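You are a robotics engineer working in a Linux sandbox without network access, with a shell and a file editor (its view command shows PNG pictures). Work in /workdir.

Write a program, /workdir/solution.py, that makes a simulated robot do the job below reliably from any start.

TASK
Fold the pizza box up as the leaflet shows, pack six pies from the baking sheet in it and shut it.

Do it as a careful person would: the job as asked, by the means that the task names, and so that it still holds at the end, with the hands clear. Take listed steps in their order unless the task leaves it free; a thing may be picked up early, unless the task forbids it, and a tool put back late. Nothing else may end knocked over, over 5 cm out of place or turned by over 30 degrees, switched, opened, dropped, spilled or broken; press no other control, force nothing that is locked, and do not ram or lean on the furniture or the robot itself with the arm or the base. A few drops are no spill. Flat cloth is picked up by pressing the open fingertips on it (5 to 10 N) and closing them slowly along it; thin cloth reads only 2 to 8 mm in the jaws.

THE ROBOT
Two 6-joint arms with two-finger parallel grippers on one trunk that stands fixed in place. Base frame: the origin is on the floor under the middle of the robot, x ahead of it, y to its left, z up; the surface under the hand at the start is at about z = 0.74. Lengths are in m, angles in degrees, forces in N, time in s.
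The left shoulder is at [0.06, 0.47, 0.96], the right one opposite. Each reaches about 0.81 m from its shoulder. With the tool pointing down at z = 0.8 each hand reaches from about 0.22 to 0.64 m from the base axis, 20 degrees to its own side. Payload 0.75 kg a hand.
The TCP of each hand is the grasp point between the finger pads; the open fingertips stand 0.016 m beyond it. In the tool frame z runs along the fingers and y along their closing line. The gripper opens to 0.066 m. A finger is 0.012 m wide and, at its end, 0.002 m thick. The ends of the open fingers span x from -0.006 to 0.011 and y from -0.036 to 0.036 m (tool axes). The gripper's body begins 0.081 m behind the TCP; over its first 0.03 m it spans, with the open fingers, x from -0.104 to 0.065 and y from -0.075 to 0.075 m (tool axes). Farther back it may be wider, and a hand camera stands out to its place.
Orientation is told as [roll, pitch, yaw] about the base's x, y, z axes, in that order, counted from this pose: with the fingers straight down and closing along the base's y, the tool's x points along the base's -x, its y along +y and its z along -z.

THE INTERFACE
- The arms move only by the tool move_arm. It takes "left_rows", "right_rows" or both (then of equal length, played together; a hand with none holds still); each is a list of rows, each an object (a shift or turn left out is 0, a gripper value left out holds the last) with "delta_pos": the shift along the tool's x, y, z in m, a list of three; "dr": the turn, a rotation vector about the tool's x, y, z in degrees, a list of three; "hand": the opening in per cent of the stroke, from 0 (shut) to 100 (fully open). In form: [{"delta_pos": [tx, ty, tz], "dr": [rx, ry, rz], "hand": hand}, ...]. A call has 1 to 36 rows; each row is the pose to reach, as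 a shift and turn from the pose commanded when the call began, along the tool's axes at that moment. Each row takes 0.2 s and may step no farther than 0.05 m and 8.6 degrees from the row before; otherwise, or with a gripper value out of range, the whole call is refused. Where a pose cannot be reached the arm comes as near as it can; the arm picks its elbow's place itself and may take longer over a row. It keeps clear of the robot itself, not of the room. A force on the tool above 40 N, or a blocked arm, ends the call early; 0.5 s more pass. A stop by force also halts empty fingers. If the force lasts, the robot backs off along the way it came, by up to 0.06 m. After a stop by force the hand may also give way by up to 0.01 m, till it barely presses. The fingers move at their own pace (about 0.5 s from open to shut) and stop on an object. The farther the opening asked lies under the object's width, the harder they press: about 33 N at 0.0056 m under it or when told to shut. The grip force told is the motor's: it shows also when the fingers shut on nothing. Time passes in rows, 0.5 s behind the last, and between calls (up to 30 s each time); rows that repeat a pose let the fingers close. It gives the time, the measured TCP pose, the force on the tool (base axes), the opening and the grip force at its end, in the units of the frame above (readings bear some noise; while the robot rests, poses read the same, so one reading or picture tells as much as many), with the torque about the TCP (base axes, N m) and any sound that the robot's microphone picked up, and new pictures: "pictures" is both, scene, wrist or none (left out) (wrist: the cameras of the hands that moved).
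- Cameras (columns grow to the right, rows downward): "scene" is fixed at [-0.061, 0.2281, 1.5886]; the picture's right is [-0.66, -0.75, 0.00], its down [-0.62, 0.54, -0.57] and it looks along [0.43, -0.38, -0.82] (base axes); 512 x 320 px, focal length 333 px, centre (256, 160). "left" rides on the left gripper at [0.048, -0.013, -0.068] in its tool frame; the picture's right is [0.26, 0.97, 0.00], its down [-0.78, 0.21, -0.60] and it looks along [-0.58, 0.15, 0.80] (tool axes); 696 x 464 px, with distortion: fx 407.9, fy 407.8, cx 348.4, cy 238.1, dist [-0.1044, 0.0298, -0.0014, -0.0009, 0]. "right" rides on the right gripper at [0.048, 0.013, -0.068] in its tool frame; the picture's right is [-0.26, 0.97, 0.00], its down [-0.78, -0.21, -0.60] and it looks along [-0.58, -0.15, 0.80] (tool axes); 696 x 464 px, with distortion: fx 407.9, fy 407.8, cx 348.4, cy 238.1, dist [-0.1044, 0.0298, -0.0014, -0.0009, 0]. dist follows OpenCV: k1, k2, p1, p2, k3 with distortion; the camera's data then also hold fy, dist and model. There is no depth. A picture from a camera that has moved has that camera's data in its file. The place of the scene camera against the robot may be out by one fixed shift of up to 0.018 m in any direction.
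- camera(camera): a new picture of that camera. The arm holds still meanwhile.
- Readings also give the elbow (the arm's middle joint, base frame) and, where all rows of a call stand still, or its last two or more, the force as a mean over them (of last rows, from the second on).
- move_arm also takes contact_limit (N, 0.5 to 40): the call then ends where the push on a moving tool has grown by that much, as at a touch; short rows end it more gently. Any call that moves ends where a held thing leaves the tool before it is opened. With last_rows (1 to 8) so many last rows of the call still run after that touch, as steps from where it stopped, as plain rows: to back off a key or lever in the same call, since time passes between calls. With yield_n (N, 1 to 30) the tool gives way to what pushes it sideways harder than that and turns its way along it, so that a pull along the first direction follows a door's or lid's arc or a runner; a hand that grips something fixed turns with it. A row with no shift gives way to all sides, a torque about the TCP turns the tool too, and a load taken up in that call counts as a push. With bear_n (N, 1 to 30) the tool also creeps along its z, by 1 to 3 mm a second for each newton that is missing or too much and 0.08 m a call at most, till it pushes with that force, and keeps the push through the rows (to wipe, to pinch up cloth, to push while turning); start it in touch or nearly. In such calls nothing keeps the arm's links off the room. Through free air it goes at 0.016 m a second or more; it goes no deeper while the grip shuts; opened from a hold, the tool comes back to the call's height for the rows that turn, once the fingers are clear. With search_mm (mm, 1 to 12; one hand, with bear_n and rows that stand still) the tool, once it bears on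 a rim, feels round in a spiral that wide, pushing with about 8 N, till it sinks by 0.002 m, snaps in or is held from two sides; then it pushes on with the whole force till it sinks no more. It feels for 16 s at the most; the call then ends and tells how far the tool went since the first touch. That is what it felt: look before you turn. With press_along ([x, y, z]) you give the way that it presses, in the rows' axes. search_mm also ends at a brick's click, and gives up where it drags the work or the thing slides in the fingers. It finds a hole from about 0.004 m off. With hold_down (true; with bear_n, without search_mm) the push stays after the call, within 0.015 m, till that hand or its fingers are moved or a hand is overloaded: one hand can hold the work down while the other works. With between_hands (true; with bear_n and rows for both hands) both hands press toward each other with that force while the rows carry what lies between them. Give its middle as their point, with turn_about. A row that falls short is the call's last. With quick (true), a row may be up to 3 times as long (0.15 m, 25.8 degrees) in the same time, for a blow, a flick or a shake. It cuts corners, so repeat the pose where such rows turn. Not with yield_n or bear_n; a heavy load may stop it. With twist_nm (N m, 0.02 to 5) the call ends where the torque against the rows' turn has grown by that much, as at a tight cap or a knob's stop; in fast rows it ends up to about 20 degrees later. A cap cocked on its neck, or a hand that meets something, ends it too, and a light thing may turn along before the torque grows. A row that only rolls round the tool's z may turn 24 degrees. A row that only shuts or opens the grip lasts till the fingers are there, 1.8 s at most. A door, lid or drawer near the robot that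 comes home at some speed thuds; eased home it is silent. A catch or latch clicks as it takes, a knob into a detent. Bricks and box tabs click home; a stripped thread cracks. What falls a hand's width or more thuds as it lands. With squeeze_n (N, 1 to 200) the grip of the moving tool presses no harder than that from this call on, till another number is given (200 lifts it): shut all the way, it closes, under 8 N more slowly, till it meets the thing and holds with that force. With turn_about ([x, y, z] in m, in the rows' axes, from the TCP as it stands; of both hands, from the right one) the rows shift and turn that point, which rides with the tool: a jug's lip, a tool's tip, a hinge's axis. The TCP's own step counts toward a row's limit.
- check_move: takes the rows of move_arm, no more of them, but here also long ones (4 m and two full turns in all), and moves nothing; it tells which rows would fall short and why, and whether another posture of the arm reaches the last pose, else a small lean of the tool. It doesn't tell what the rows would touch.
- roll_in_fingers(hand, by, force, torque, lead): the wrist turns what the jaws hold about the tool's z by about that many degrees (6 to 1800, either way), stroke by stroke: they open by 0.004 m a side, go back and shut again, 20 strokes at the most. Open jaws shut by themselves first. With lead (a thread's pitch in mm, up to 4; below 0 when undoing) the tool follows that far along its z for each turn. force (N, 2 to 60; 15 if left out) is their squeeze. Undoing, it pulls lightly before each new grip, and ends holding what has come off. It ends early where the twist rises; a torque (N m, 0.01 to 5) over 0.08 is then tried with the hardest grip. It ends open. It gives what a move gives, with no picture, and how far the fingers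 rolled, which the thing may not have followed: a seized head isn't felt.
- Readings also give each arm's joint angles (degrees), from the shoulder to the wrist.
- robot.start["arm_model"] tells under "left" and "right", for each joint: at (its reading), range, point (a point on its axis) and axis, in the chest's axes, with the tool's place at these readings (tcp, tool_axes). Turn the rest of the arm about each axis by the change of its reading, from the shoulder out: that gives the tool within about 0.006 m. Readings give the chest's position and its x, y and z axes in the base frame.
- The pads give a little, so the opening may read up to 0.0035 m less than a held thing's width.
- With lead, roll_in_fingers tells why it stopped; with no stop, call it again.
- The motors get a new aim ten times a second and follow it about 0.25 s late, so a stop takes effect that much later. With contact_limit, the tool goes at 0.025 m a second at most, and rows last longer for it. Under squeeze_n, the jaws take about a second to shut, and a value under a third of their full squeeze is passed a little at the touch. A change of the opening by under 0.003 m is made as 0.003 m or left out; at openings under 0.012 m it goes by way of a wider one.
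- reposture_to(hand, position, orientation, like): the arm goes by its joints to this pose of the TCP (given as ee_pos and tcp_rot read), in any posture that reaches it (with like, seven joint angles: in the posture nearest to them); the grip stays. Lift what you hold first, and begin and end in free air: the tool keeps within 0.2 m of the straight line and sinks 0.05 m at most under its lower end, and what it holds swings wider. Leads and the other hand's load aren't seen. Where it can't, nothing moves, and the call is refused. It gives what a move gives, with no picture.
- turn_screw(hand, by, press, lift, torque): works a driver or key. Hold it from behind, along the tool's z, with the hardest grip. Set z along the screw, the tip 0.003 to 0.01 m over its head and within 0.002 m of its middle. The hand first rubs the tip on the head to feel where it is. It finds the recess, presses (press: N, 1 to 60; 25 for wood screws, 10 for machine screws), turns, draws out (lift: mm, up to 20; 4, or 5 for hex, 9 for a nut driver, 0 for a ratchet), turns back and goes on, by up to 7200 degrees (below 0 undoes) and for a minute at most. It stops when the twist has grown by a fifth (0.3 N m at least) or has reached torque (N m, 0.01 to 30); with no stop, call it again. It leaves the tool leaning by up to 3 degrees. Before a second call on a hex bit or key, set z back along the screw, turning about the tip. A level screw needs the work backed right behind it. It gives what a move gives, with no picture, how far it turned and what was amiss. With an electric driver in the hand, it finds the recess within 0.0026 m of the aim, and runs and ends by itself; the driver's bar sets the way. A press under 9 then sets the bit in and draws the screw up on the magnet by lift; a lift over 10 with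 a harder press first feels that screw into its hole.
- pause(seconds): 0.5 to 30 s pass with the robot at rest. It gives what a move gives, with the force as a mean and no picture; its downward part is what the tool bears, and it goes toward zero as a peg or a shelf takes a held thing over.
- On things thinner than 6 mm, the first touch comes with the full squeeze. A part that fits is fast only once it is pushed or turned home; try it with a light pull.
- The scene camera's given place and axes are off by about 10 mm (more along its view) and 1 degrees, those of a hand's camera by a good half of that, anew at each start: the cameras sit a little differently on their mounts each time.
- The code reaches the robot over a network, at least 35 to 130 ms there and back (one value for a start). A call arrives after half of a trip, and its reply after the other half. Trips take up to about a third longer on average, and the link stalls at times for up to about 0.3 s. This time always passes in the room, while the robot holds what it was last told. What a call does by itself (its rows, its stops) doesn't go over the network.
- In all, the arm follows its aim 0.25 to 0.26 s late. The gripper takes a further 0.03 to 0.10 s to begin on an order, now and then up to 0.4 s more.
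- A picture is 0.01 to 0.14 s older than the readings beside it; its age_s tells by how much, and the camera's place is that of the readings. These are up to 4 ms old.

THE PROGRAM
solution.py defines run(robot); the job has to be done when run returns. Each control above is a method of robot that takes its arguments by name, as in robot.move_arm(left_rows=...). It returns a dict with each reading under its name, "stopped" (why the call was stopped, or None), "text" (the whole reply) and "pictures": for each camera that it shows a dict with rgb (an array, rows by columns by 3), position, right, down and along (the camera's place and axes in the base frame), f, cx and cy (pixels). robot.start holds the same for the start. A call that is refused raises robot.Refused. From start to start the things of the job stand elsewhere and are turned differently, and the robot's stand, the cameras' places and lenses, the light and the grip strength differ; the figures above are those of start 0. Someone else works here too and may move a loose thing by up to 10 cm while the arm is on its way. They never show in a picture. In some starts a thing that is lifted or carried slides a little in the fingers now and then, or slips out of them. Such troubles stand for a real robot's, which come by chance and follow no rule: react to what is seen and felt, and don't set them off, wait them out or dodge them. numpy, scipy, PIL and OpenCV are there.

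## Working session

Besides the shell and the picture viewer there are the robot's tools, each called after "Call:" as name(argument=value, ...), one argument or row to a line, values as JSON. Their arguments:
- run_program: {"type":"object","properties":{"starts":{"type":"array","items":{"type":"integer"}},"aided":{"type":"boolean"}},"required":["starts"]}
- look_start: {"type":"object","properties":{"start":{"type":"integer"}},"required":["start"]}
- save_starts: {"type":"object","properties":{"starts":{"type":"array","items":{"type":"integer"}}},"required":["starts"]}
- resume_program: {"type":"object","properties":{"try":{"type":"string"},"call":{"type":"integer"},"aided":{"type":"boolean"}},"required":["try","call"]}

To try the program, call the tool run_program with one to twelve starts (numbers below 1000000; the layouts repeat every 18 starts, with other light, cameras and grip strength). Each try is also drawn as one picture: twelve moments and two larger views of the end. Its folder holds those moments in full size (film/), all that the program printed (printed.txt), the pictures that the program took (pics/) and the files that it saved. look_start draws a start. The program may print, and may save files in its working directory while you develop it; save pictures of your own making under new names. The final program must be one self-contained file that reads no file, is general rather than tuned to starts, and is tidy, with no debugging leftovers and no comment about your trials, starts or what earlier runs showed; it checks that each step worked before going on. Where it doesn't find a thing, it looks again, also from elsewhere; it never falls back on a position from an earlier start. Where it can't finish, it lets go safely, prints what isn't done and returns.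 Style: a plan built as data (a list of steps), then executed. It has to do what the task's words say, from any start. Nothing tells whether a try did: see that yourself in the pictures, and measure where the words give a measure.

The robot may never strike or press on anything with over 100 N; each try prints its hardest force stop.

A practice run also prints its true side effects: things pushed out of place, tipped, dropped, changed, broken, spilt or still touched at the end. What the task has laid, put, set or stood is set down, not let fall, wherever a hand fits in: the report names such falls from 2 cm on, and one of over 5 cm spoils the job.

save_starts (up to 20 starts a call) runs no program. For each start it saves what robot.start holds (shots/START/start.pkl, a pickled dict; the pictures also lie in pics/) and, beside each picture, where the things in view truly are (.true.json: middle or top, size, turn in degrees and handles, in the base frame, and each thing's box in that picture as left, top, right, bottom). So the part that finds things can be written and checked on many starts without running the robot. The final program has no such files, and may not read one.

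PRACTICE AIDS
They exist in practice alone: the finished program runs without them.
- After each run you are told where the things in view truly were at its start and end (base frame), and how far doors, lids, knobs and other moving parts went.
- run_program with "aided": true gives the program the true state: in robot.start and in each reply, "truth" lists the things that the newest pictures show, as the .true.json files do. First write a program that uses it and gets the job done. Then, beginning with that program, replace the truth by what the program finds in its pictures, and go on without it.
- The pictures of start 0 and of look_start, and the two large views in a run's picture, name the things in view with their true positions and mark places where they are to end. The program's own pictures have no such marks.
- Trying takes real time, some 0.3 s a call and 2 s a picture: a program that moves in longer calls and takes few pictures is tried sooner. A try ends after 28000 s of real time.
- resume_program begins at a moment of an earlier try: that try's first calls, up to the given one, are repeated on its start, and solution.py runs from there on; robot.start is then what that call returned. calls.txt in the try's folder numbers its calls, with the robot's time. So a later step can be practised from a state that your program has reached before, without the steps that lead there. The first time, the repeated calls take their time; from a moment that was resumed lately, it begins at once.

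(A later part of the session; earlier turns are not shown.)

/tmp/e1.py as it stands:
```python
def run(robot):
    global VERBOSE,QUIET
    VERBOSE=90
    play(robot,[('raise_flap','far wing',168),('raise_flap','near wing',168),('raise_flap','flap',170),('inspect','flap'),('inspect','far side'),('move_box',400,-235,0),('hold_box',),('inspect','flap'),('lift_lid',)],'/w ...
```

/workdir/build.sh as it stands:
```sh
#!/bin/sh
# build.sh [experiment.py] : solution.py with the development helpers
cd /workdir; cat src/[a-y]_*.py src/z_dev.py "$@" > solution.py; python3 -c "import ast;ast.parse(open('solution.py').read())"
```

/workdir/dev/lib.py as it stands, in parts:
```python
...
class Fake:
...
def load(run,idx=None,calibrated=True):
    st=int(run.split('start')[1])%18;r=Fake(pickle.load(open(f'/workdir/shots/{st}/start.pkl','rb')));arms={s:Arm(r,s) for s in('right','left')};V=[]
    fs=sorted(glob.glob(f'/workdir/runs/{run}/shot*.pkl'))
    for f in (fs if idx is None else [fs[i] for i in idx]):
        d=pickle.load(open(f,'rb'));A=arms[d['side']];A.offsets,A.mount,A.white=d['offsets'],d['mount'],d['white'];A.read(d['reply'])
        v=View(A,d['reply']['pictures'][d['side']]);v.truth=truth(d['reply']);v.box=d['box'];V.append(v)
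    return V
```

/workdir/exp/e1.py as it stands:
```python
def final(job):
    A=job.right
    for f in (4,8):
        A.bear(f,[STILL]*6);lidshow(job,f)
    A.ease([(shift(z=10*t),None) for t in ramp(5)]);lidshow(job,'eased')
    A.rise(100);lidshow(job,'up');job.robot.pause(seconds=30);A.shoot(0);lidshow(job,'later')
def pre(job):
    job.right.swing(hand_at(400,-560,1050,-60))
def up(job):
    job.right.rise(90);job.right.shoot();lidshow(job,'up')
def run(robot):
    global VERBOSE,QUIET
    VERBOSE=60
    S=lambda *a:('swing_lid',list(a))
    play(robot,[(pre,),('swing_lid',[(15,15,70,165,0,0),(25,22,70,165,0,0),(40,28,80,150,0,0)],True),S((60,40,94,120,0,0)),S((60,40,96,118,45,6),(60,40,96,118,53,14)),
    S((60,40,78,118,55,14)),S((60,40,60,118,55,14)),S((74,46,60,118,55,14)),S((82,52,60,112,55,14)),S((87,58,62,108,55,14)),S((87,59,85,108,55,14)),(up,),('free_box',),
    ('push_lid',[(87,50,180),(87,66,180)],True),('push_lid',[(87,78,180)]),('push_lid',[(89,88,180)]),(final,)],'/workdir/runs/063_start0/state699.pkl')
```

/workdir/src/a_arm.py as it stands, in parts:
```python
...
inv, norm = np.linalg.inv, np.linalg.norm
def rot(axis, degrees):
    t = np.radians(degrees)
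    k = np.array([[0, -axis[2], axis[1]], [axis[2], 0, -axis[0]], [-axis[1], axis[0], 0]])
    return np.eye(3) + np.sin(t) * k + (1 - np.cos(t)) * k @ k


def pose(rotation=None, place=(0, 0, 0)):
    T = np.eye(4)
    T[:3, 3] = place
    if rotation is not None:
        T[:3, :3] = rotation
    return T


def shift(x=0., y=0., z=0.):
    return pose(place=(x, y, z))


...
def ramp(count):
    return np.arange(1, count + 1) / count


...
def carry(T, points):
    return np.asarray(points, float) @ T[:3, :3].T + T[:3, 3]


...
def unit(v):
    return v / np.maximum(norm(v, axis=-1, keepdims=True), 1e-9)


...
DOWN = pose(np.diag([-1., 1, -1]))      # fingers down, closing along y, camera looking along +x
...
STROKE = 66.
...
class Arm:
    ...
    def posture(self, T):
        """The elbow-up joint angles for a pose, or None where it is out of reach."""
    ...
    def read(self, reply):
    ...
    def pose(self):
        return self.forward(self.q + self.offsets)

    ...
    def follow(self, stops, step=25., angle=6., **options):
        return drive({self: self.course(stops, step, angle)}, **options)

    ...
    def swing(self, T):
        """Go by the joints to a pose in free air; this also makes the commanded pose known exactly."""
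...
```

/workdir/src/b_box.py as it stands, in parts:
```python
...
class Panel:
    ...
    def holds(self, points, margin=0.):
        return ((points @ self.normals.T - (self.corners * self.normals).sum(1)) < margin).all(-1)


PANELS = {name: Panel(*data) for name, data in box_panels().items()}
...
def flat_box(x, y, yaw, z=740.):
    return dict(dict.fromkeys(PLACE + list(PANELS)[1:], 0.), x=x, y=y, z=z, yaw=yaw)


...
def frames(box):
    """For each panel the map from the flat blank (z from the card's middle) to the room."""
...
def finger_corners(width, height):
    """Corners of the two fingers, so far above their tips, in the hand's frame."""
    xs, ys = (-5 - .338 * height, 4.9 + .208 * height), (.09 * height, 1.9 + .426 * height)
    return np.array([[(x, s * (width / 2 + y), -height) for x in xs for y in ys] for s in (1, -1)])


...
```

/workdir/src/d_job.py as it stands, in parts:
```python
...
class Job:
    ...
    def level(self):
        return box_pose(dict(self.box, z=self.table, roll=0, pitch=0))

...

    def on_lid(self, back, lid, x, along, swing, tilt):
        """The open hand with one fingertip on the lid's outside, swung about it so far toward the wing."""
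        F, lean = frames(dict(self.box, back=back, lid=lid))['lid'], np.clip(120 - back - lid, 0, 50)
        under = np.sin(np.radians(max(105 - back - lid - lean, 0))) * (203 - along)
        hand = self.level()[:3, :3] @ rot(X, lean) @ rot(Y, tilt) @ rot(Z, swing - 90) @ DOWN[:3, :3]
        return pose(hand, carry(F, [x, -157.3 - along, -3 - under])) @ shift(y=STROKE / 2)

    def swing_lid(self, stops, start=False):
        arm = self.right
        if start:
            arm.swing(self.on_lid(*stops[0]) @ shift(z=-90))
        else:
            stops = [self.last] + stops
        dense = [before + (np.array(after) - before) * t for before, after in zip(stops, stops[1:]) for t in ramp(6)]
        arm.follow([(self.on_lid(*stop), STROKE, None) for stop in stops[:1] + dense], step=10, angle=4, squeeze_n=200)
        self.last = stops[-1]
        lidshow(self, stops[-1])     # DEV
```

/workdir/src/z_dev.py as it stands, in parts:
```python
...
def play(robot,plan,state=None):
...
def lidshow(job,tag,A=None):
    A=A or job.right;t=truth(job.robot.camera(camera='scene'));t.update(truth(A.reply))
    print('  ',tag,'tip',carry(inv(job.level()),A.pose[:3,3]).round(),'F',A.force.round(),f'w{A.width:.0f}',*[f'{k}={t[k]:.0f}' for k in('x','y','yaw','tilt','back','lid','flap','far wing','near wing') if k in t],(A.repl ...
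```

View /workdir/pics/a.png

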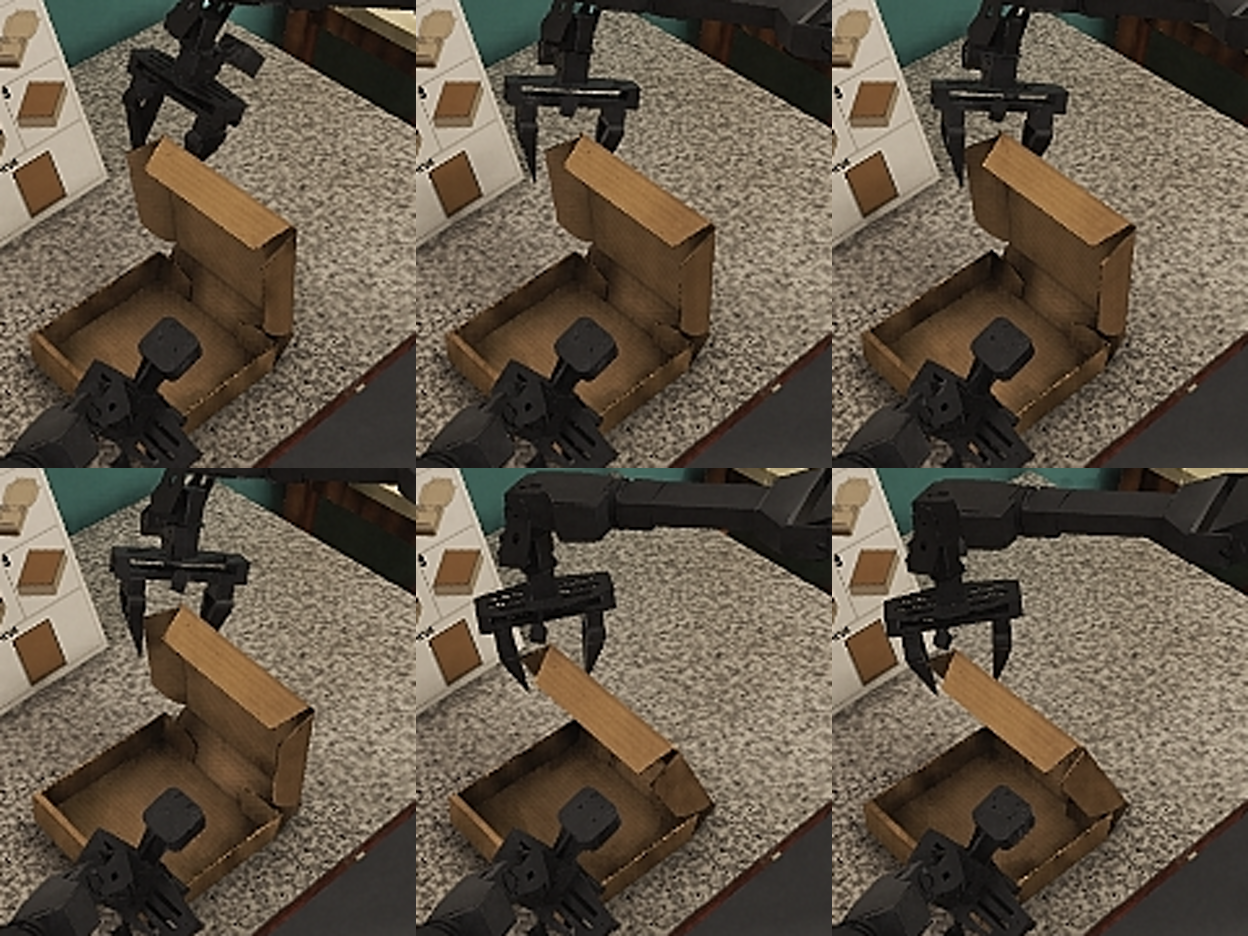

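```bash
cd /workdir; python3 - <<'E'
s=open('src/d_job.py').read()
a=s.index("    def on_lid(self");
s=s[:a]+'''    def on_lid(self, back, lid, along, wing):
        """The hand with one fingertip on the lid and the other on the far wing, bent so far; and the opening."""
        F, lean = frames(dict(self.box, back=back, lid=lid))['lid'], np.clip(150 - back - lid, 10, 50)
        under = np.sin(np.radians(max(105 - back - lid - lean, 0))) * (203 - along)
        inner = carry(F, [67, -157.3 - along, -5 - under])
        outer = carry(F, np.array([97, -157.3 - along, -under]) + rot(-Y, wing) @ [31, 0, -5])
        down = self.level()[:3, :3] @ rot(X, lean) @ rot(Y, min(.55 * wing, 27)) @ -Z
        outer = outer - F[:3, 1] * ((outer - inner) @ down) / (F[:3, 1] @ down)
        across = unit(outer - inner)
        return pose(np.c_[np.cross(across, down), across, down], (inner + outer) / 2), norm(outer - inner)

    def swing_lid(self, stops, start=False):
        arm = self.right
        if start:
            arm.swing(self.on_lid(*stops[0])[0] @ shift(z=-90))
        else:
            stops = [self.last] + stops
        dense = [before + (np.array(after) - before) * t for before, after in zip(stops, stops[1:]) for t in ramp(6)]
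        arm.follow([(*self.on_lid(*stop), None) for stop in stops[:1] + dense], step=10, angle=4, squeeze_n=200)
        self.last = stops[-1]
        lidshow(self, stops[-1])     # DEV
'''
open('src/d_job.py','w').write(s)
s=open('exp/e1.py').read()
a=s.index("    play(")
s=s[:a]+'''    play(robot,[(pre,),('swing_lid',[(15,15,165,0),(25,22,165,0),(40,28,150,0)],True),S((60,42,120,0)),S((76,58,100,0)),S((78,60,100,35)),S((78,59,100,58)),S((76,55,100,75)),
    S((75,53,100,100)),S((80,58,100,100)),S((85,63,100,100)),S((85,63,100,50)),(up,),('free_box',),
    ('push_lid',[(85,52,180),(87,66,180)],True),('push_lid',[(87,78,180)]),('push_lid',[(89,88,180)]),(final,)],'/workdir/runs/063_start0/state699.pkl')
'''
open('exp/e1.py','w').write(s)
E
./build.sh exp/e1.py; cat > dev/t6.py <<'E'
from lib import *
r=Fake(pickle.load(open('/workdir/shots/0/start.pkl','rb')));J=Job(r);J.box=flat_box(397,-236,0);J.table=740
for st in [(15,15,165,0),(25,22,165,0),(40,28,150,0),(60,42,120,0),(76,58,100,0),(78,60,100,35),(78,59,100,58),(76,55,100,75),(75,53,100,100),(80,58,100,100),(85,63,100,100),(85,63,100,50)]:
    T,w=J.on_lid(*st);q=J.right.posture(T);F=inv(frames(dict(J.box,back=st[0],lid=st[1]))['lid'])
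    print(st,round(w),[carry(F@T,p).round()+[0,157,0] for p in ([0,w/2,0],[62,13,-70])],carry(inv(J.level())@T,[0,w/2,0]).round(),None if q is None else q.round())
E
cd dev; python3 t6.py
```

```text
(15, 15, 165, 0) 61 [array([ 128., -165.,  -21.]), array([ 110., -223.,   52.])] [ 128. -309.   79.] [-29.  45.  81.  42.  86.  45.]
(25, 22, 165, 0) 61 [array([ 128., -165.,  -10.]), array([ 110., -242.,   43.])] [ 128. -273.  137.] [-25.  36.  85.  44.  87.  51.]
(40, 28, 150, 0) 61 [array([ 128., -150.,   -5.]), array([ 110., -241.,   17.])] [ 128. -206.  171.] [-18.  29.  91.  47.  84.  56.]
(60, 42, 120, 0) 61 [array([ 128., -120.,   -5.]), array([ 110., -209.,  -35.])] [ 128. -112.  164.] [-5. 25. 97. 51. 73. 62.]
(76, 58, 100, 0) 61 [array([ 128., -100.,   -5.]), array([ 110., -189.,  -35.])] [128. -53. 126.] [15. 25. 91. 18. 60. 97.]
(78, 60, 100, 35) 62 [array([125., -92.,  14.]), array([ 129., -181.,  -19.])] [125. -40. 102.] [16. 41. 68. 16. 87. 99.]
(78, 59, 100, 58) 58 [array([118., -98.,  24.]), array([ 124., -185.,  -13.])] [118. -29. 101.] [16. 47. 59. 19. 97. 89.]
(76, 55, 100, 75) 56 [array([ 110., -115.,   29.]), array([ 101., -195.,  -21.])] [110. -22. 118.] [14. 45. 62. 23. 96. 65.]
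(75, 53, 100, 100) 57 [array([  97., -133.,   31.]), array([  75., -198.,  -34.])] [ 97. -13. 136.] [13. 43. 65. 26. 96. 41.]
(80, 58, 100, 100) 57 [array([  97., -133.,   31.]), array([  75., -198.,  -34.])] [ 97.   4. 117.] [18. 46. 59. 19. 98. 49.]
(85, 63, 100, 100) 68 [array([  97., -150.,   31.]), array([  71., -195.,  -49.])] [ 97.  33. 105.] [21. 49. 55. 18. 98. 47.]
(85, 63, 100, 50) 60 [array([121., -90.,  21.]), array([ 137., -174.,  -21.])] [121. -24.  82.] [ 18.  50.  56.  17.  97. 104.]
```

```bash
cd /workdir; sed -i 's/np.clip(150 - back - lid, 10, 50)/np.clip(138 - back - lid, -8, 50)/' src/d_job.py; ./build.sh exp/e1.py; cd dev; python3 t6.py
```

```text
(15, 15, 165, 0) 61 [array([ 128., -165.,  -21.]), array([ 110., -223.,   52.])] [ 128. -309.   79.] [-29.  45.  81.  42.  86.  45.]
(25, 22, 165, 0) 61 [array([ 128., -165.,  -10.]), array([ 110., -242.,   43.])] [ 128. -273.  137.] [-25.  36.  85.  44.  87.  51.]
(40, 28, 150, 0) 61 [array([ 128., -150.,   -5.]), array([ 110., -241.,   17.])] [ 128. -206.  171.] [-18.  29.  91.  47.  84.  56.]
(60, 42, 120, 0) 61 [array([ 128., -120.,   -5.]), array([ 110., -213.,  -16.])] [ 128. -112.  164.] [-1. 22. 95. 39. 69. 72.]
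(76, 58, 100, 0) 61 [array([ 128., -100.,   -5.]), array([ 110., -193.,  -16.])] [128. -53. 126.] [ 20.  27.  87.   4.  65. 109.]
(78, 60, 100, 35) 62 [array([125., -91.,  14.]), array([ 126., -185.,   -1.])] [125. -41. 101.] [ 20.  43.  62.   7.  92. 105.]
(78, 59, 100, 58) 59 [array([118., -94.,  24.]), array([ 122., -186.,    5.])] [118. -33.  97.] [ 19.  50.  53.  10. 102.  95.]
(76, 55, 100, 75) 55 [array([ 110., -105.,   29.]), array([ 104., -195.,    0.])] [110. -29. 111.] [ 17.  47.  57.  14. 100.  77.]
(75, 53, 100, 100) 50 [array([  97., -118.,   31.]), array([  80., -200.,  -12.])] [ 97. -22. 124.] [17. 44. 61. 16. 99. 55.]
(80, 58, 100, 100) 50 [array([  97., -118.,   31.]), array([  80., -200.,  -12.])] [ 97.  -7. 107.] [ 22.  49.  54.  10. 103.  63.]
(85, 63, 100, 100) 51 [array([  97., -120.,   31.]), array([  79., -200.,  -16.])] [97.  7. 89.] [ 25.  55.  45.   5. 107.  68.]
(85, 63, 100, 50) 61 [array([121., -88.,  21.]), array([ 131., -181.,    3.])] [121. -26.  81.] [ 23.  56.  44.   4. 108. 109.]
```

Call:
resume_program(
  try="063_start0",
  call=699,
  aided=true,
)

```text
start 0: the program ran to its end; ended at 1582 s after 48 calls; force stops 0; side effects: none; picture: runs/068_start0/film.png
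truly, at the start (base frame, m): pizza box middle [0.368, -0.277, 0.741], turned 178.0 degrees; pie middle [0.316, 0.184, 0.755], turned -74.0 degrees; pizza box inside top [0.368, -0.279, 0.743], turned 178.0 degrees; pie middle [0.413, 0.118, 0.755], turned 138.0 degrees; pie middle [0.479, 0.215, 0.755], turned -148.0 degrees; pie middle [0.331, 0.102, 0.755], turned 175.0 degrees; pie middle [0.494, 0.134, 0.755], turned 101.0 degrees; pie middle [0.397, 0.2, 0.755], turned -111.0 degrees; baking sheet middle [0.405, 0.159, 0.744], turned 101.0 degrees; pizza box front wall middle [0.373, -0.145, 0.741], turned to -0.0 degrees (shut 90.0, open 0.0); pizza box wall top middle [0.374, -0.116, 0.741], turned to -0.0 degrees (shut 90.0, open 0.0); pizza box right front ear middle [0.246, -0.14, 0.741], turned to -0.0 degrees (shut 90.0, open 0.0); pizza box inner wall middle [0.375, -0.088, 0.741], turned to 0.0 degrees (shut 90.0, open 0.0); pizza box right side middle [0.241, -0.273, 0.741], turned to 0.0 degrees (shut 90.0, open 0.0); pizza box left front ear middle [0.5, -0.149, 0.741], turned to -0.0 degrees (shut 90.0, open 0.0); pizza box left side middle [0.495, -0.281, 0.741], turned to 0.0 degrees (shut 90.0, open 0.0)
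truly, at the end (base frame, m): pizza box middle [0.317, -0.14, 0.741], turned -155.0 degrees; pie middle [0.316, 0.184, 0.755], turned -74.0 degrees; pizza box inside top [0.318, -0.142, 0.743], turned -155.0 degrees; pie middle [0.413, 0.118, 0.755], turned 138.0 degrees; pie middle [0.479, 0.215, 0.755], turned -148.0 degrees; pie middle [0.331, 0.102, 0.755], turned 175.0 degrees; pie middle [0.494, 0.134, 0.755], turned 101.0 degrees; pie middle [0.397, 0.2, 0.755], turned -111.0 degrees; pizza box left back ear middle [0.427, -0.204, 0.766], turned to 87.8 degrees (shut 90.0, open 0.0); pizza box left side middle [0.409, -0.098, 0.767], turned to 91.5 degrees (shut 90.0, open 0.0); pizza box left lid wing middle [0.498, -0.264, 0.867], turned to 45.3 degrees (shut 90.0, open 0.0); pizza box lid middle [0.402, -0.321, 0.857], turned to 29.7 degrees (shut 90.0, open 0.0); pizza box back wall middle [0.372, -0.257, 0.755], turned to 31.3 degrees (shut 90.0, open 0.0); pizza box right back ear middle [0.296, -0.265, 0.766], turned to 89.5 degrees (shut 90.0, open 0.0); pizza box lid flap middle [0.414, -0.348, 0.952], turned to 99.9 degrees (shut 90.0, open 0.0); pizza box wall top middle [0.274, -0.047, 0.793], turned to 81.6 degrees (shut 90.0, open 0.0)
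truly, parts that move: pizza box front wall turns from 90 (shut) to 0 (open) degrees: -0 at the start, -0 to 89.5 on the way, 89.5 at the end; pizza box wall top turns from 90 (shut) to 0 (open) degrees: -0 at the start, -0 to 81.6 on the way, 81.6 at the end; pizza box right front ear turns from 90 (shut) to 0 (open) degrees: -0 at the start, -0 to -0 on the way, -0 at the end; pizza box inner wall turns from 90 (shut) to 0 (open) degrees: 0 at the start, 0 to 97.6 on the way, 97.5 at the end; pizza box right side turns from 90 (shut) to 0 (open) degrees: 0 at the start, 0 to 91.5 on the way, 91.4 at the end; pizza box left front ear turns from 90 (shut) to 0 (open) degrees: -0 at the start, -0 to -0 on the way, -0 at the end; pizza box left side turns from 90 (shut) to 0 (open) degrees: 0 at the start, 0 to 91.6 on the way, 91.5 at the end; pizza box lid flap turns from 90 (shut) to 0 (open) degrees: 100.3 at the start, 99.9 to 100.3 on the way, 99.9 at the end
 -2.  1.] w61 x=398 y=-236 yaw=0 tilt=0 back=77 lid=57 flap=100 far wing=47 near wing=96 
== swing_lid [(78, 60, 100, 35)] @ 707
   (78, 60, 100, 35) tip [ 96. -46. 109.] F [-8. -4.  0.] w62 x=398 y=-236 yaw=0 tilt=0 back=80 lid=58 flap=100 far wing=47 near wing=95 
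== swing_lid [(78, 59, 100, 58)] @ 709
   (78, 59, 100, 58) tip [ 95. -47. 109.] F [ 5. -0. -1.] w59 x=398 y=-236 yaw=0 tilt=0 back=80 lid=57 flap=100 far wing=51 near wing=95 
== swing_lid [(76, 55, 100, 75)] @ 711
   (76, 55, 100, 75) tip [ 94. -53. 116.] F [16.  1. -2.] w56 x=397 y=-236 yaw=0 tilt=3 back=80 lid=57 flap=100 far wing=52 near wing=95 
== swing_lid [(75, 53, 100, 100)] @ 713
   (75, 53, 100, 100) tip [ 91. -58. 128.] F [18.  1.  1.] w50 x=396 y=-236 yaw=0 tilt=7 back=79 lid=56 flap=100 far wing=53 near wing=95 
== swing_lid [(80, 58, 100, 100)] @ 715
   (80, 58, 100, 100) tip [ 98. -55. 116.] F [ 1. -8.  3.] w50 x=397 y=-236 yaw=0 tilt=4 back=79 lid=59 flap=100 far wing=53 near wing=95 
== swing_lid [(85, 63, 100, 100)] @ 717
   (85, 63, 100, 100) tip [104. -51. 104.] F [  1. -12.   9.] w50 x=396 y=-235 yaw=1 tilt=0 back=79 lid=59 flap=100 far wing=52 near wing=95 
== swing_lid [(85, 63, 100, 50)] @ 719
   (85, 63, 100, 50) tip [ 99. -40.  97.] F [8. 0. 3.] w62 x=396 y=-234 yaw=1 tilt=0 back=82 lid=61 flap=100 far wing=42 near wing=92 
== up @ 721
   up tip [ 95. -29. 182.] F [-9. -4. -2.] w66 x=396 y=-234 yaw=1 tilt=0 lid=51 flap=100 far wing=45 near wing=92 
== free_box @ 724
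== push_lid [(85, 52, 180), (87, 66, 180)] True @ 728
   (87, 66, 180) tip [ -2.  48. 134.] F [-5. -4.  1.] w0 x=317 y=-140 yaw=25 tilt=0 back=31 lid=30 flap=100 far wing=45 near wing=92 
== push_lid [(87, 78, 180)] @ 732
   (87, 78, 180) tip [  0.  64. 101.] F [-3. -4.  1.] w0 x=317 y=-140 yaw=25 tilt=0 back=31 lid=30 far wing=45 
== push_lid [(89, 88, 180)] @ 734
   (89, 88, 180) tip [ 0. 71. 64.] F [1. 0. 2.] w0 x=317 y=-140 yaw=25 tilt=0 back=31 lid=30 far wing=45 
== final @ 736
   4 tip [-2. 70. 51.] F [-0. -1.  3.] w0 x=317 y=-140 yaw=25 tilt=0 back=31 lid=30 far wing=45 
   8 tip [-4. 68. 30.] F [ 1. -0.  2.] w0 x=317 y=-140 yaw=25 tilt=0 back=31 lid=30 far wing=45 
   eased tip [-6. 66. 31.] F [ 3.  1. -4.] w0 x=317 y=-140 yaw=25 tilt=0 back=31 lid=30 far wing=45 
   up tip [ -8.  67. 128.] F [ 1.  2. -4.] w0 x=317 y=-140 yaw=25 tilt=0 back=31 lid=30 flap=100 far wing=45 
   later tip [ -7.  69. 135.] F [ 1.  1. -2.] w0 x=317 y=-140 yaw=25 tilt=0 back=31 lid=30 flap=100 far wing=45 
== end @ 747
```

```bash
cd /workdir; grep -v '^==' runs/068_start0/printed.txt | head -12 | cut -c1-200
```

```text
   (40, 28, 150, 0) tip [  96. -208.  169.] F [ 8. -3. -2.] w61 x=397 y=-236 yaw=0 tilt=0 back=37 lid=32 flap=100 far wing=47 near wing=96 
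   (60, 42, 120, 0) tip [  97. -113.  164.] F [ 5. -2. -2.] w61 x=397 y=-236 yaw=0 tilt=0 back=58 lid=44 flap=100 far wing=47 near wing=96 
   (76, 58, 100, 0) tip [ 98. -53. 125.] F [-6. -2.  1.] w61 x=398 y=-236 yaw=0 tilt=0 back=77 lid=57 flap=100 far wing=47 near wing=96 
   (78, 60, 100, 35) tip [ 96. -46. 109.] F [-8. -4.  0.] w62 x=398 y=-236 yaw=0 tilt=0 back=80 lid=58 flap=100 far wing=47 near wing=95 
   (78, 59, 100, 58) tip [ 95. -47. 109.] F [ 5. -0. -1.] w59 x=398 y=-236 yaw=0 tilt=0 back=80 lid=57 flap=100 far wing=51 near wing=95 
   (76, 55, 100, 75) tip [ 94. -53. 116.] F [16.  1. -2.] w56 x=397 y=-236 yaw=0 tilt=3 back=80 lid=57 flap=100 far wing=52 near wing=95 
   (75, 53, 100, 100) tip [ 91. -58. 128.] F [18.  1.  1.] w50 x=396 y=-236 yaw=0 tilt=7 back=79 lid=56 flap=100 far wing=53 near wing=95 
   (80, 58, 100, 100) tip [ 98. -55. 116.] F [ 1. -8.  3.] w50 x=397 y=-236 yaw=0 tilt=4 back=79 lid=59 flap=100 far wing=53 near wing=95 
   (85, 63, 100, 100) tip [104. -51. 104.] F [  1. -12.   9.] w50 x=396 y=-235 yaw=1 tilt=0 back=79 lid=59 flap=100 far wing=52 near wing=95 
   (85, 63, 100, 50) tip [ 99. -40.  97.] F [8. 0. 3.] w62 x=396 y=-234 yaw=1 tilt=0 back=82 lid=61 flap=100 far wing=42 near wing=92 
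   up tip [ 95. -29. 182.] F [-9. -4. -2.] w66 x=396 y=-234 yaw=1 tilt=0 lid=51 flap=100 far wing=45 near wing=92 
   (87, 66, 180) tip [ -2.  48. 134.] F [-5. -4.  1.] w0 x=317 y=-140 yaw=25 tilt=0 back=31 lid=30 flap=100 far wing=45 near wing=92 
```

```bash
cd /workdir
grep -E '^==|look|TROUBLE' runs/063_start0/printed.txt | cut -c1-150; grep -c . runs/063_start0/printed.txt
```

```text
== raise_flap far wing 90 @ 436
 look0 sh0.88 ov0.99 at 412,-272,3 err[ 0.1  1.5 -0.6 -0.1] far wing=0/0.1
 look1 sh0.78 ov0.99 at 412,-274,3 err[-1.5  0.4 -1.4  0.9] far wing=21/21.8
 look2 sh0.75 ov0.99 at 419,-268,1 err[ 4.6  3.4 -0.5  0.4] far wing=52/47.0
== raise_flap near wing 168 @ 489
 look3 sh0.73 ov0.93 at 416,-270,2 err[ 1.8  1.5 -0.6  0.5] near wing=-2/0.4
 look4 sh0.88 ov0.92 at 415,-269,1 err[ 1.9  1.5 -0.7  0.5] near wing=37/35.8
 look5 sh0.87 ov0.92 at 409,-266,1 err[ 0.4  3.3 -0.2  0.5] near wing=63/61.7
== raise_flap flap 174 @ 558
 look6 sh0.67 ov0.99 at 421,-265,3 err[ 3.   1.3 -0.   0. ] flap=0/0.3
 look7 sh0.81 ov1.00 at 414,-266,3 err[-3.7 -1.1  0.9  0.2] flap=42/33.3
 look8 sh0.77 ov0.99 at 414,-249,3 err[-1.8 -0.2 -0.2  0.9] flap=77/73.7
== fold_ear far back ear square @ 619
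 look9 sh0.87 ov0.97 at 415,-241,2 err[-0.1  3.4  1.   0.2]
 look10 sh0.86 ov0.97 at 412,-242,2 err[-0.6  3.4  0.7  0.3] far back ear=90/87.9
== fold_ear near back ear square @ 638
 look11 sh0.86 ov0.96 at 413,-242,2 err[-0.2  3.5  1.3  0.2]
 look12 sh0.86 ov0.97 at 413,-245,2 err[ 1.7  1.7 -2.3  0. ] near back ear=92/89.8
== move_box 400 -235 0 @ 657
 look13 sh0.69 ov0.93 at 402,-235,1 err[ 2.   2.1 -0.4  0.8] far side=91/91.5
== hold_box @ 664
== inspect flap @ 671
 look14 sh0.73 ov0.99 at 396,-234,2 err[-2.3  1.6 -0.9  1.7] flap=101/99.7
== lift_lid @ 673
== lidshow end @ 698
== end @ 699
83
```

```bash
cd /workdir; python3 - <<'E'
s=open('src/d_job.py').read()
a=s.index("    def on_lid(self");b=s.index("    def swing_lid")
s=s[:a]+'''    def on_lid(self, back, lid, along, wing):
        """The hand with one fingertip on the lid and the other on the near wing, bent so far; and the opening."""
        F, lean = frames(dict(self.box, back=back, lid=lid))['lid'], np.clip(140 - back - lid, 12, 50)
        under = np.sin(np.radians(max(105 - back - lid - lean, 0))) * (203 - along)
        inner = carry(F, [-68, -157.3 - along, -5 - under])
        outer = carry(F, np.array([-97, -157.3 - along, -under]) + rot(Y, wing) @ [-34, 0, -5])
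        down = self.level()[:3, :3] @ rot(X, lean) @ rot(-Y, min(.6 * wing, 33)) @ -Z
        outer = outer - F[:3, 1] * ((outer - inner) @ down) / (F[:3, 1] @ down)
        across = unit(inner - outer)
        return pose(np.c_[np.cross(across, down), across, down], (inner + outer) / 2), norm(outer - inner)

'''+s[b:]
open('src/d_job.py','w').write(s)
s=open('exp/e1.py').read()
a=s.index("    play(")
s=s[:a]+'''    QUIET=1
    play(robot,[('raise_flap','far wing',168),('raise_flap','near wing',92),('raise_flap','flap',174),('fold_ear','far back ear','square'),('fold_ear','near back ear','square'),('move_box',400,-235,0),('hold_box',),('inspect','flap'),('lift_lid',),
    (pre,),('swing_lid',[(15,15,165,0),(25,22,165,0),(40,28,150,0)],True),S((60,42,120,0)),S((68,50,105,0),(68,50,105,40)),S((68,50,105,62)),S((68,50,105,80)),
    S((68,50,105,100)),S((77,57,105,100)),S((85,62,105,100)),S((85,62,105,60)),(up,)],'/workdir/runs/063_start0/state489.pkl')
'''
open('exp/e1.py','w').write(s)
E
./build.sh exp/e1.py; cat > dev/t6.py <<'E'
from lib import *
r=Fake(pickle.load(open('/workdir/shots/0/start.pkl','rb')));J=Job(r);J.box=flat_box(397,-236,0);J.table=740
for st in [(15,15,165,0),(25,22,165,0),(40,28,150,0),(60,42,120,0),(68,50,105,0),(68,50,105,40),(68,50,105,62),(68,50,105,80),(68,50,105,100),(77,57,105,100),(85,62,105,100),(85,62,105,60)]:
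    T,w=J.on_lid(*st);q=J.right.posture(T);F=inv(frames(dict(J.box,back=st[0],lid=st[1]))['lid'])
    print(st,round(w),[carry(F@T,p).round()+[0,157,0] for p in ([0,-w/2,0],[62,13,-70])],[carry(inv(J.level())@T,p).round() for p in ([0,-w/2,0],[62,13,-70],[25,-75,-97],[25,75,-97])],None if q is None else q.round())
E
cd dev; python3 t6.py
```

```text
(15, 15, 165, 0) 63 [array([-131., -165.,  -21.]), array([ -86., -223.,   52.])] [array([-131., -309.,   79.]), array([ -86., -323.,  171.]), array([-174., -367.,  160.]), array([ -24., -367.,  160.])] [-46.  25. 123.  34.  76.  23.]
(25, 22, 165, 0) 63 [array([-131., -165.,  -10.]), array([ -86., -242.,   43.])] [array([-131., -273.,  137.]), array([ -86., -286.,  229.]), array([-174., -331.,  218.]), array([ -24., -331.,  218.])] [-41.  12. 128.  36.  81.  30.]
(40, 28, 150, 0) 63 [array([-131., -150.,   -5.]), array([ -86., -241.,   17.])] [array([-131., -206.,  171.]), array([ -86., -220.,  264.]), array([-174., -265.,  253.]), array([ -24., -265.,  253.])] [-30.   1. 134.  42.  80.  38.]
(60, 42, 120, 0) 63 [array([-131., -120.,   -5.]), array([ -86., -213.,  -19.])] [array([-131., -112.,  164.]), array([ -86., -106.,  257.]), array([-174., -152.,  256.]), array([ -24., -152.,  256.])] [ -3. -10. 140.  45.  61.  60.]
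(68, 50, 105, 0) 63 [array([-131., -105.,   -5.]), array([ -86., -198.,  -19.])] [array([-131.,  -81.,  144.]), array([-86., -49., 232.]), array([-174.,  -94.,  243.]), array([-24., -94., 243.])] [ 16.  -9. 137.  28.  49.  88.]
(68, 50, 105, 40) 64 [array([-126.,  -92.,   18.]), array([-109., -191.,   -9.])] [array([-126.,  -66.,  121.]), array([-109.,  -44.,  221.]), array([-203.,  -67.,  199.]), array([ -67., -101.,  251.])] [ 29. -19. 153.  23.  15. 107.]
(68, 50, 105, 62) 60 [array([-117.,  -94.,   28.]), array([-109., -191.,   -7.])] [array([-117.,  -57.,  119.]), array([-109.,  -42.,  220.]), array([-203.,  -48.,  187.]), array([ -80., -107.,  249.])] None
(68, 50, 105, 80) 55 [array([-108., -110.,   33.]), array([ -90., -196.,  -19.])] [array([-108.,  -45.,  130.]), array([-90., -50., 230.]), array([-185.,  -28.,  208.]), array([ -76., -124.,  245.])] None
(68, 50, 105, 100) 52 [array([ -96., -124.,   34.]), array([ -73., -195.,  -34.])] [array([-96., -37., 142.]), array([-73., -64., 236.]), array([-159.,  -15.,  231.]), array([ -78., -141.,  237.])] None
(77, 57, 105, 100) 55 [array([ -96., -131.,   34.]), array([ -72., -191.,  -44.])] [array([-96.,  -2., 121.]), array([-72., -17., 219.]), array([-157.,   34.,  207.]), array([-80., -93., 231.])] [  51.   -8.  146.  -60.   22. -110.]
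(85, 62, 105, 100) 71 [array([ -96., -157.,   34.]), array([ -69., -181.,  -65.])] [array([-96.,  39., 109.]), array([-69.,   5., 204.]), array([-146.,   68.,  200.]), array([-87., -70., 210.])] [ 56.  -1. 142. -66.  23. -90.]
(85, 62, 105, 60) 60 [array([-118.,  -97.,   27.]), array([-117., -183.,  -31.])] [array([-118.,  -15.,   82.]), array([-117.,   25.,  177.]), array([-207.,    0.,  145.]), array([-82., -26., 222.])] None
```

```bash
cd /workdir; sed -i 's/np.clip(140 - back - lid, 12, 50)/np.clip(132 - back - lid, 0, 50)/; s/min(.6 \* wing, 33)/min(.4 * wing, 17)/; s/\[-68, -157.3/[-72, -157.3/; s/\[-34, 0, -5\]/[-32, 0, -5]/' src/d_job.py; sed -i 's/,105,/,95,/g' exp/e1.py dev/t6.py;  ./build.sh exp/e1.py; cd dev; python3 t6.py
```

```text
(15, 15, 165, 0) 57 [array([-129., -165.,  -21.]), array([ -88., -223.,   52.])] [array([-129., -309.,   79.]), array([ -88., -323.,  171.]), array([-176., -367.,  160.]), array([ -26., -367.,  160.])] [-46.  24. 123.  34.  76.  23.]
(25, 22, 165, 0) 57 [array([-129., -165.,  -10.]), array([ -88., -242.,   43.])] [array([-129., -273.,  137.]), array([ -88., -286.,  229.]), array([-176., -331.,  218.]), array([ -26., -331.,  218.])] [-41.  12. 128.  36.  81.  30.]
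(40, 28, 150, 0) 57 [array([-129., -150.,   -5.]), array([ -88., -241.,   17.])] [array([-129., -206.,  171.]), array([ -88., -220.,  264.]), array([-176., -265.,  253.]), array([ -26., -265.,  253.])] [-31.   1. 134.  42.  80.  38.]
(60, 42, 120, 0) 57 [array([-129., -120.,   -5.]), array([ -88., -214.,   -6.])] [array([-129., -112.,  164.]), array([-88., -93., 255.]), array([-176., -139.,  260.]), array([ -26., -139.,  260.])] [  3. -12. 138.  36.  58.  72.]
(68, 50, 95, 0) 57 [array([-129.,  -95.,   -5.]), array([ -88., -189.,   -6.])] [array([-129.,  -85.,  135.]), array([-88., -42., 218.]), array([-176.,  -85.,  235.]), array([-26., -85., 235.])] [ 21.  -8. 136.  17.  49. 100.]
(68, 50, 95, 40) 57 [array([-125.,  -95.,   17.]), array([ -89., -188.,   -3.])] [array([-125.,  -67.,  124.]), array([-89., -40., 216.]), array([-188.,  -51.,  213.]), array([ -49., -100.,  242.])] [ 30. -15. 146.   7.  29. 132.]
(68, 50, 95, 62) 55 [array([-116., -105.,   26.]), array([ -73., -190.,   -9.])] [array([-116.,  -54.,  129.]), array([-73., -45., 220.]), array([-170.,  -29.,  222.]), array([ -49., -116.,  239.])] [ 32. -15. 145.   5.  28. 153.]
(68, 50, 95, 80) 53 [array([-107., -113.,   31.]), array([ -59., -188.,  -17.])] [array([-107.,  -46.,  133.]), array([-59., -53., 222.]), array([-151.,  -16.,  232.]), array([ -51., -128.,  235.])] [ 33. -14. 144.   5.  28. 167.]
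(68, 50, 95, 100) 50 [array([ -96., -119.,   32.]), array([ -47., -183.,  -28.])] [array([-96., -41., 138.]), array([-47., -64., 223.]), array([-128.,  -10.,  241.]), array([ -56., -141.,  231.])] None
(77, 57, 95, 100) 52 [array([ -96., -121.,   32.]), array([ -47., -182.,  -31.])] [array([-96., -11., 115.]), array([-47., -14., 204.]), array([-127.,   44.,  207.]), array([-56., -86., 229.])] [  47.   -2.  134.  -20.   39. -148.]
(85, 62, 95, 100) 63 [array([ -96., -139.,   32.]), array([ -45., -175.,  -50.])] [array([-96.,  23., 100.]), array([-45.,   8., 189.]), array([-120.,   73.,  195.]), array([-62., -64., 213.])] [  51.    3.  130.  -22.   37. -137.]
(85, 62, 95, 60) 58 [array([-117., -116.,   25.]), array([ -70., -186.,  -34.])] [array([-117.,    0.,   94.]), array([-70.,  26., 182.]), array([-167.,   47.,  180.]), array([-51., -41., 216.])] None
```

```bash
cd /workdir; python3 - <<'E'
s=open('src/d_job.py').read()
a=s.index("    def on_lid(self");b=s.index("    def swing_lid")
s=s[:a]+'''    def on_lid(self, back, lid, x, along, swing):
        """The open hand with one fingertip on the lid's outside, swung about it so far toward the near wing."""
        F, lean = frames(dict(self.box, back=back, lid=lid))['lid'], np.clip(132 - back - lid, 4, 50)
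        under = np.sin(np.radians(max(105 - back - lid - lean, 0))) * (203 - along)
        hand = self.level()[:3, :3] @ rot(X, lean) @ rot(-Y, .35 * swing) @ rot(Z, 90 - swing) @ DOWN[:3, :3]
        return pose(hand, carry(F, [x, -157.3 - along, -4 - under])) @ shift(y=STROKE / 2)

'''+s[b:]
s=s.replace("self.on_lid(*stops[0])[0] @","self.on_lid(*stops[0]) @").replace("(*self.on_lid(*stop), None)","(self.on_lid(*stop), STROKE, None)")
open('src/d_job.py','w').write(s)
s=open('exp/e1.py').read()
a=s.index("    (pre,),")
s=s[:a]+'''    (pre,),('swing_lid',[(15,15,-70,165,0),(25,22,-70,165,0),(40,28,-75,150,0)],True),S((60,42,-85,120,0)),S((68,50,-87,95,0),(68,50,-87,95,42)),S((68,50,-75,95,42)),S((68,50,-62,95,42)),
    S((68,50,-46,95,42)),S((76,57,-46,92,42)),S((81,62,-46,88,42)),S((81,62,-70,88,42)),('free_box',),S((85,68,-60,100,42)),(up,)],'/workdir/runs/063_start0/state489.pkl')
'''
open('exp/e1.py','w').write(s)
E
./build.sh exp/e1.py; cat > dev/t6.py <<'E'
from lib import *
r=Fake(pickle.load(open('/workdir/shots/0/start.pkl','rb')));J=Job(r);J.box=box=flat_box(397,-236,0);J.table=740
def contact(back,lid,T):
    F=np.diag([-1,1,1,1])@inv(frames(dict(box,back=back,lid=lid))['lid'])@T
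    out=[]
    for k in (0,1):
        P=[]
        for h in np.arange(0,80,1.):
            c=finger_corners(66,h)[k];P+=list(c)+[(c[0]+c[1])/2,(c[0]+c[2])/2,(c[2]+c[3])/2,(c[1]+c[3])/2]
        P=np.array(P);Q=carry(F,P);out.append((P,Q))
    P,Q=out[0]
    rr=np.hypot(Q[:,0]-97,Q[:,2]);ok=PANELS['far wing'].holds(np.c_[97+rr,Q[:,1],0*rr])
    th=np.where(ok,np.degrees(np.arctan2(Q[:,2],Q[:,0]-97)+np.arcsin(np.clip(1.5/rr,0,1))),-99);i=th.argmax()
    Pi,Qi=out[1];on=(Qi[:,1]>-360)&(Qi[:,0]<98)
    return f"theta {th[i]:.0f} r {rr[i]:.0f} s {-157.3-Q[i,1]:.0f} h {-P[i,2]:.0f} | outer tip x {Q[:4,0].min():.0f} d {Q[:4,2].mean():.0f} s {-157.3-Q[:4,1].mean():.0f} | inner d {Qi[on,2].max() if on.any() else 99:.1f}"
for st in [(15,15,-70,165,0),(25,22,-70,165,0),(40,28,-75,150,0),(60,42,-85,120,0),(68,50,-87,95,0),(68,50,-87,95,42),(68,50,-75,95,42),(68,50,-62,95,42),(68,50,-46,95,42),(76,57,-46,92,42),(81,62,-46,88,42),(81,62,-70,88,42),(85,68,-60,100,42)]:
    T=J.on_lid(*st);q=J.right.posture(T)
    print(st,contact(*st[:2],T),[carry(inv(J.level())@T,p).round() for p in ([-104,21,-97],[-25,75,-97])],None if q is None else q.round())
E
cd dev; python3 t6.py
```

```text
(15, 15, -70, 165, 0) theta -6 r 41 s 181 h 18 | outer tip x 136 d -20 s 165 | inner d 5.6 [array([-124., -316.,  222.]), array([-178., -367.,  161.])] [ -45.   23.  124.   34.   76. -157.]
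(25, 22, -70, 165, 0) theta 1 r 40 s 181 h 15 | outer tip x 136 d -9 s 165 | inner d 3.2 [array([-124., -279.,  279.]), array([-178., -330.,  219.])] [ -41.   10.  129.   36.   81. -150.]
(40, 28, -75, 150, 0) theta -99 r 44 s 152 h 0 | outer tip x 141 d -4 s 150 | inner d 0.4 [array([-129., -213.,  314.]), array([-183., -264.,  253.])] [ -30.   -2.  136.   42.   80. -141.]
(60, 42, -85, 120, 0) theta -99 r 54 s 123 h 0 | outer tip x 151 d -4 s 120 | inner d -0.3 [array([-139.,  -69.,  300.]), array([-193., -138.,  260.])] [   5.  -16.  141.   36.   58. -106.]
(68, 50, -87, 95, 0) theta -99 r 56 s 98 h 0 | outer tip x 153 d -4 s 95 | inner d -0.3 [array([-141.,   -7.,  254.]), array([-195.,  -84.,  234.])] [ 25. -11. 138.  17.  48. -76.]
(68, 50, -87, 95, 42) theta 29 r 43 s 161 h 44 | outer tip x 131 d 38 s 116 | inner d -1.8 [array([-83.,   1., 260.]), array([-173.,  -15.,  232.])] [ 36. -15. 144.   5.  31. -14.]
(68, 50, -75, 95, 42) theta 60 r 43 s 124 h 6 | outer tip x 119 d 38 s 116 | inner d -1.8 [array([-71.,   1., 260.]), array([-161.,  -15.,  232.])] [ 34. -13. 142.   6.  31. -17.]
(68, 50, -62, 95, 42) theta 79 r 40 s 118 h 0 | outer tip x 106 d 38 s 116 | inner d -1.8 [array([-58.,   1., 260.]), array([-148.,  -15.,  232.])] [ 32. -11. 140.   7.  31. -20.]
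(68, 50, -46, 95, 42) theta 102 r 40 s 118 h 0 | outer tip x 90 d 38 s 116 | inner d -1.8 [array([-42.,   1., 260.]), array([-132.,  -15.,  232.])] [ 30.  -8. 137.   8.  32. -22.]
(76, 57, -46, 92, 42) theta 181 r 1 s 181 h 68 | outer tip x 90 d 36 s 116 | inner d -2.1 [array([-42.,  47., 230.]), array([-132.,   26.,  205.])] [ 41.  -1. 131. -11.  36.   2.]
(81, 62, -46, 88, 42) theta 224 r 2 s 160 h 47 | outer tip x 90 d 31 s 119 | inner d -2.7 [array([-42.,  59., 217.]), array([-132.,   39.,  192.])] [ 43.   3. 130. -13.  34.   5.]
(81, 62, -70, 88, 42) theta 64 r 36 s 122 h 0 | outer tip x 114 d 31 s 119 | inner d -2.7 [array([-66.,  59., 217.]), array([-156.,   39.,  192.])] [ 46.  -0. 134. -14.  34.   9.]
(85, 68, -60, 100, 42) theta 77 r 26 s 140 h 0 | outer tip x 104 d 25 s 136 | inner d -3.3 [array([-56.,  82., 210.]), array([-146.,   61.,  185.])] [ 48.   5. 130. -15.  34.  12.]
```

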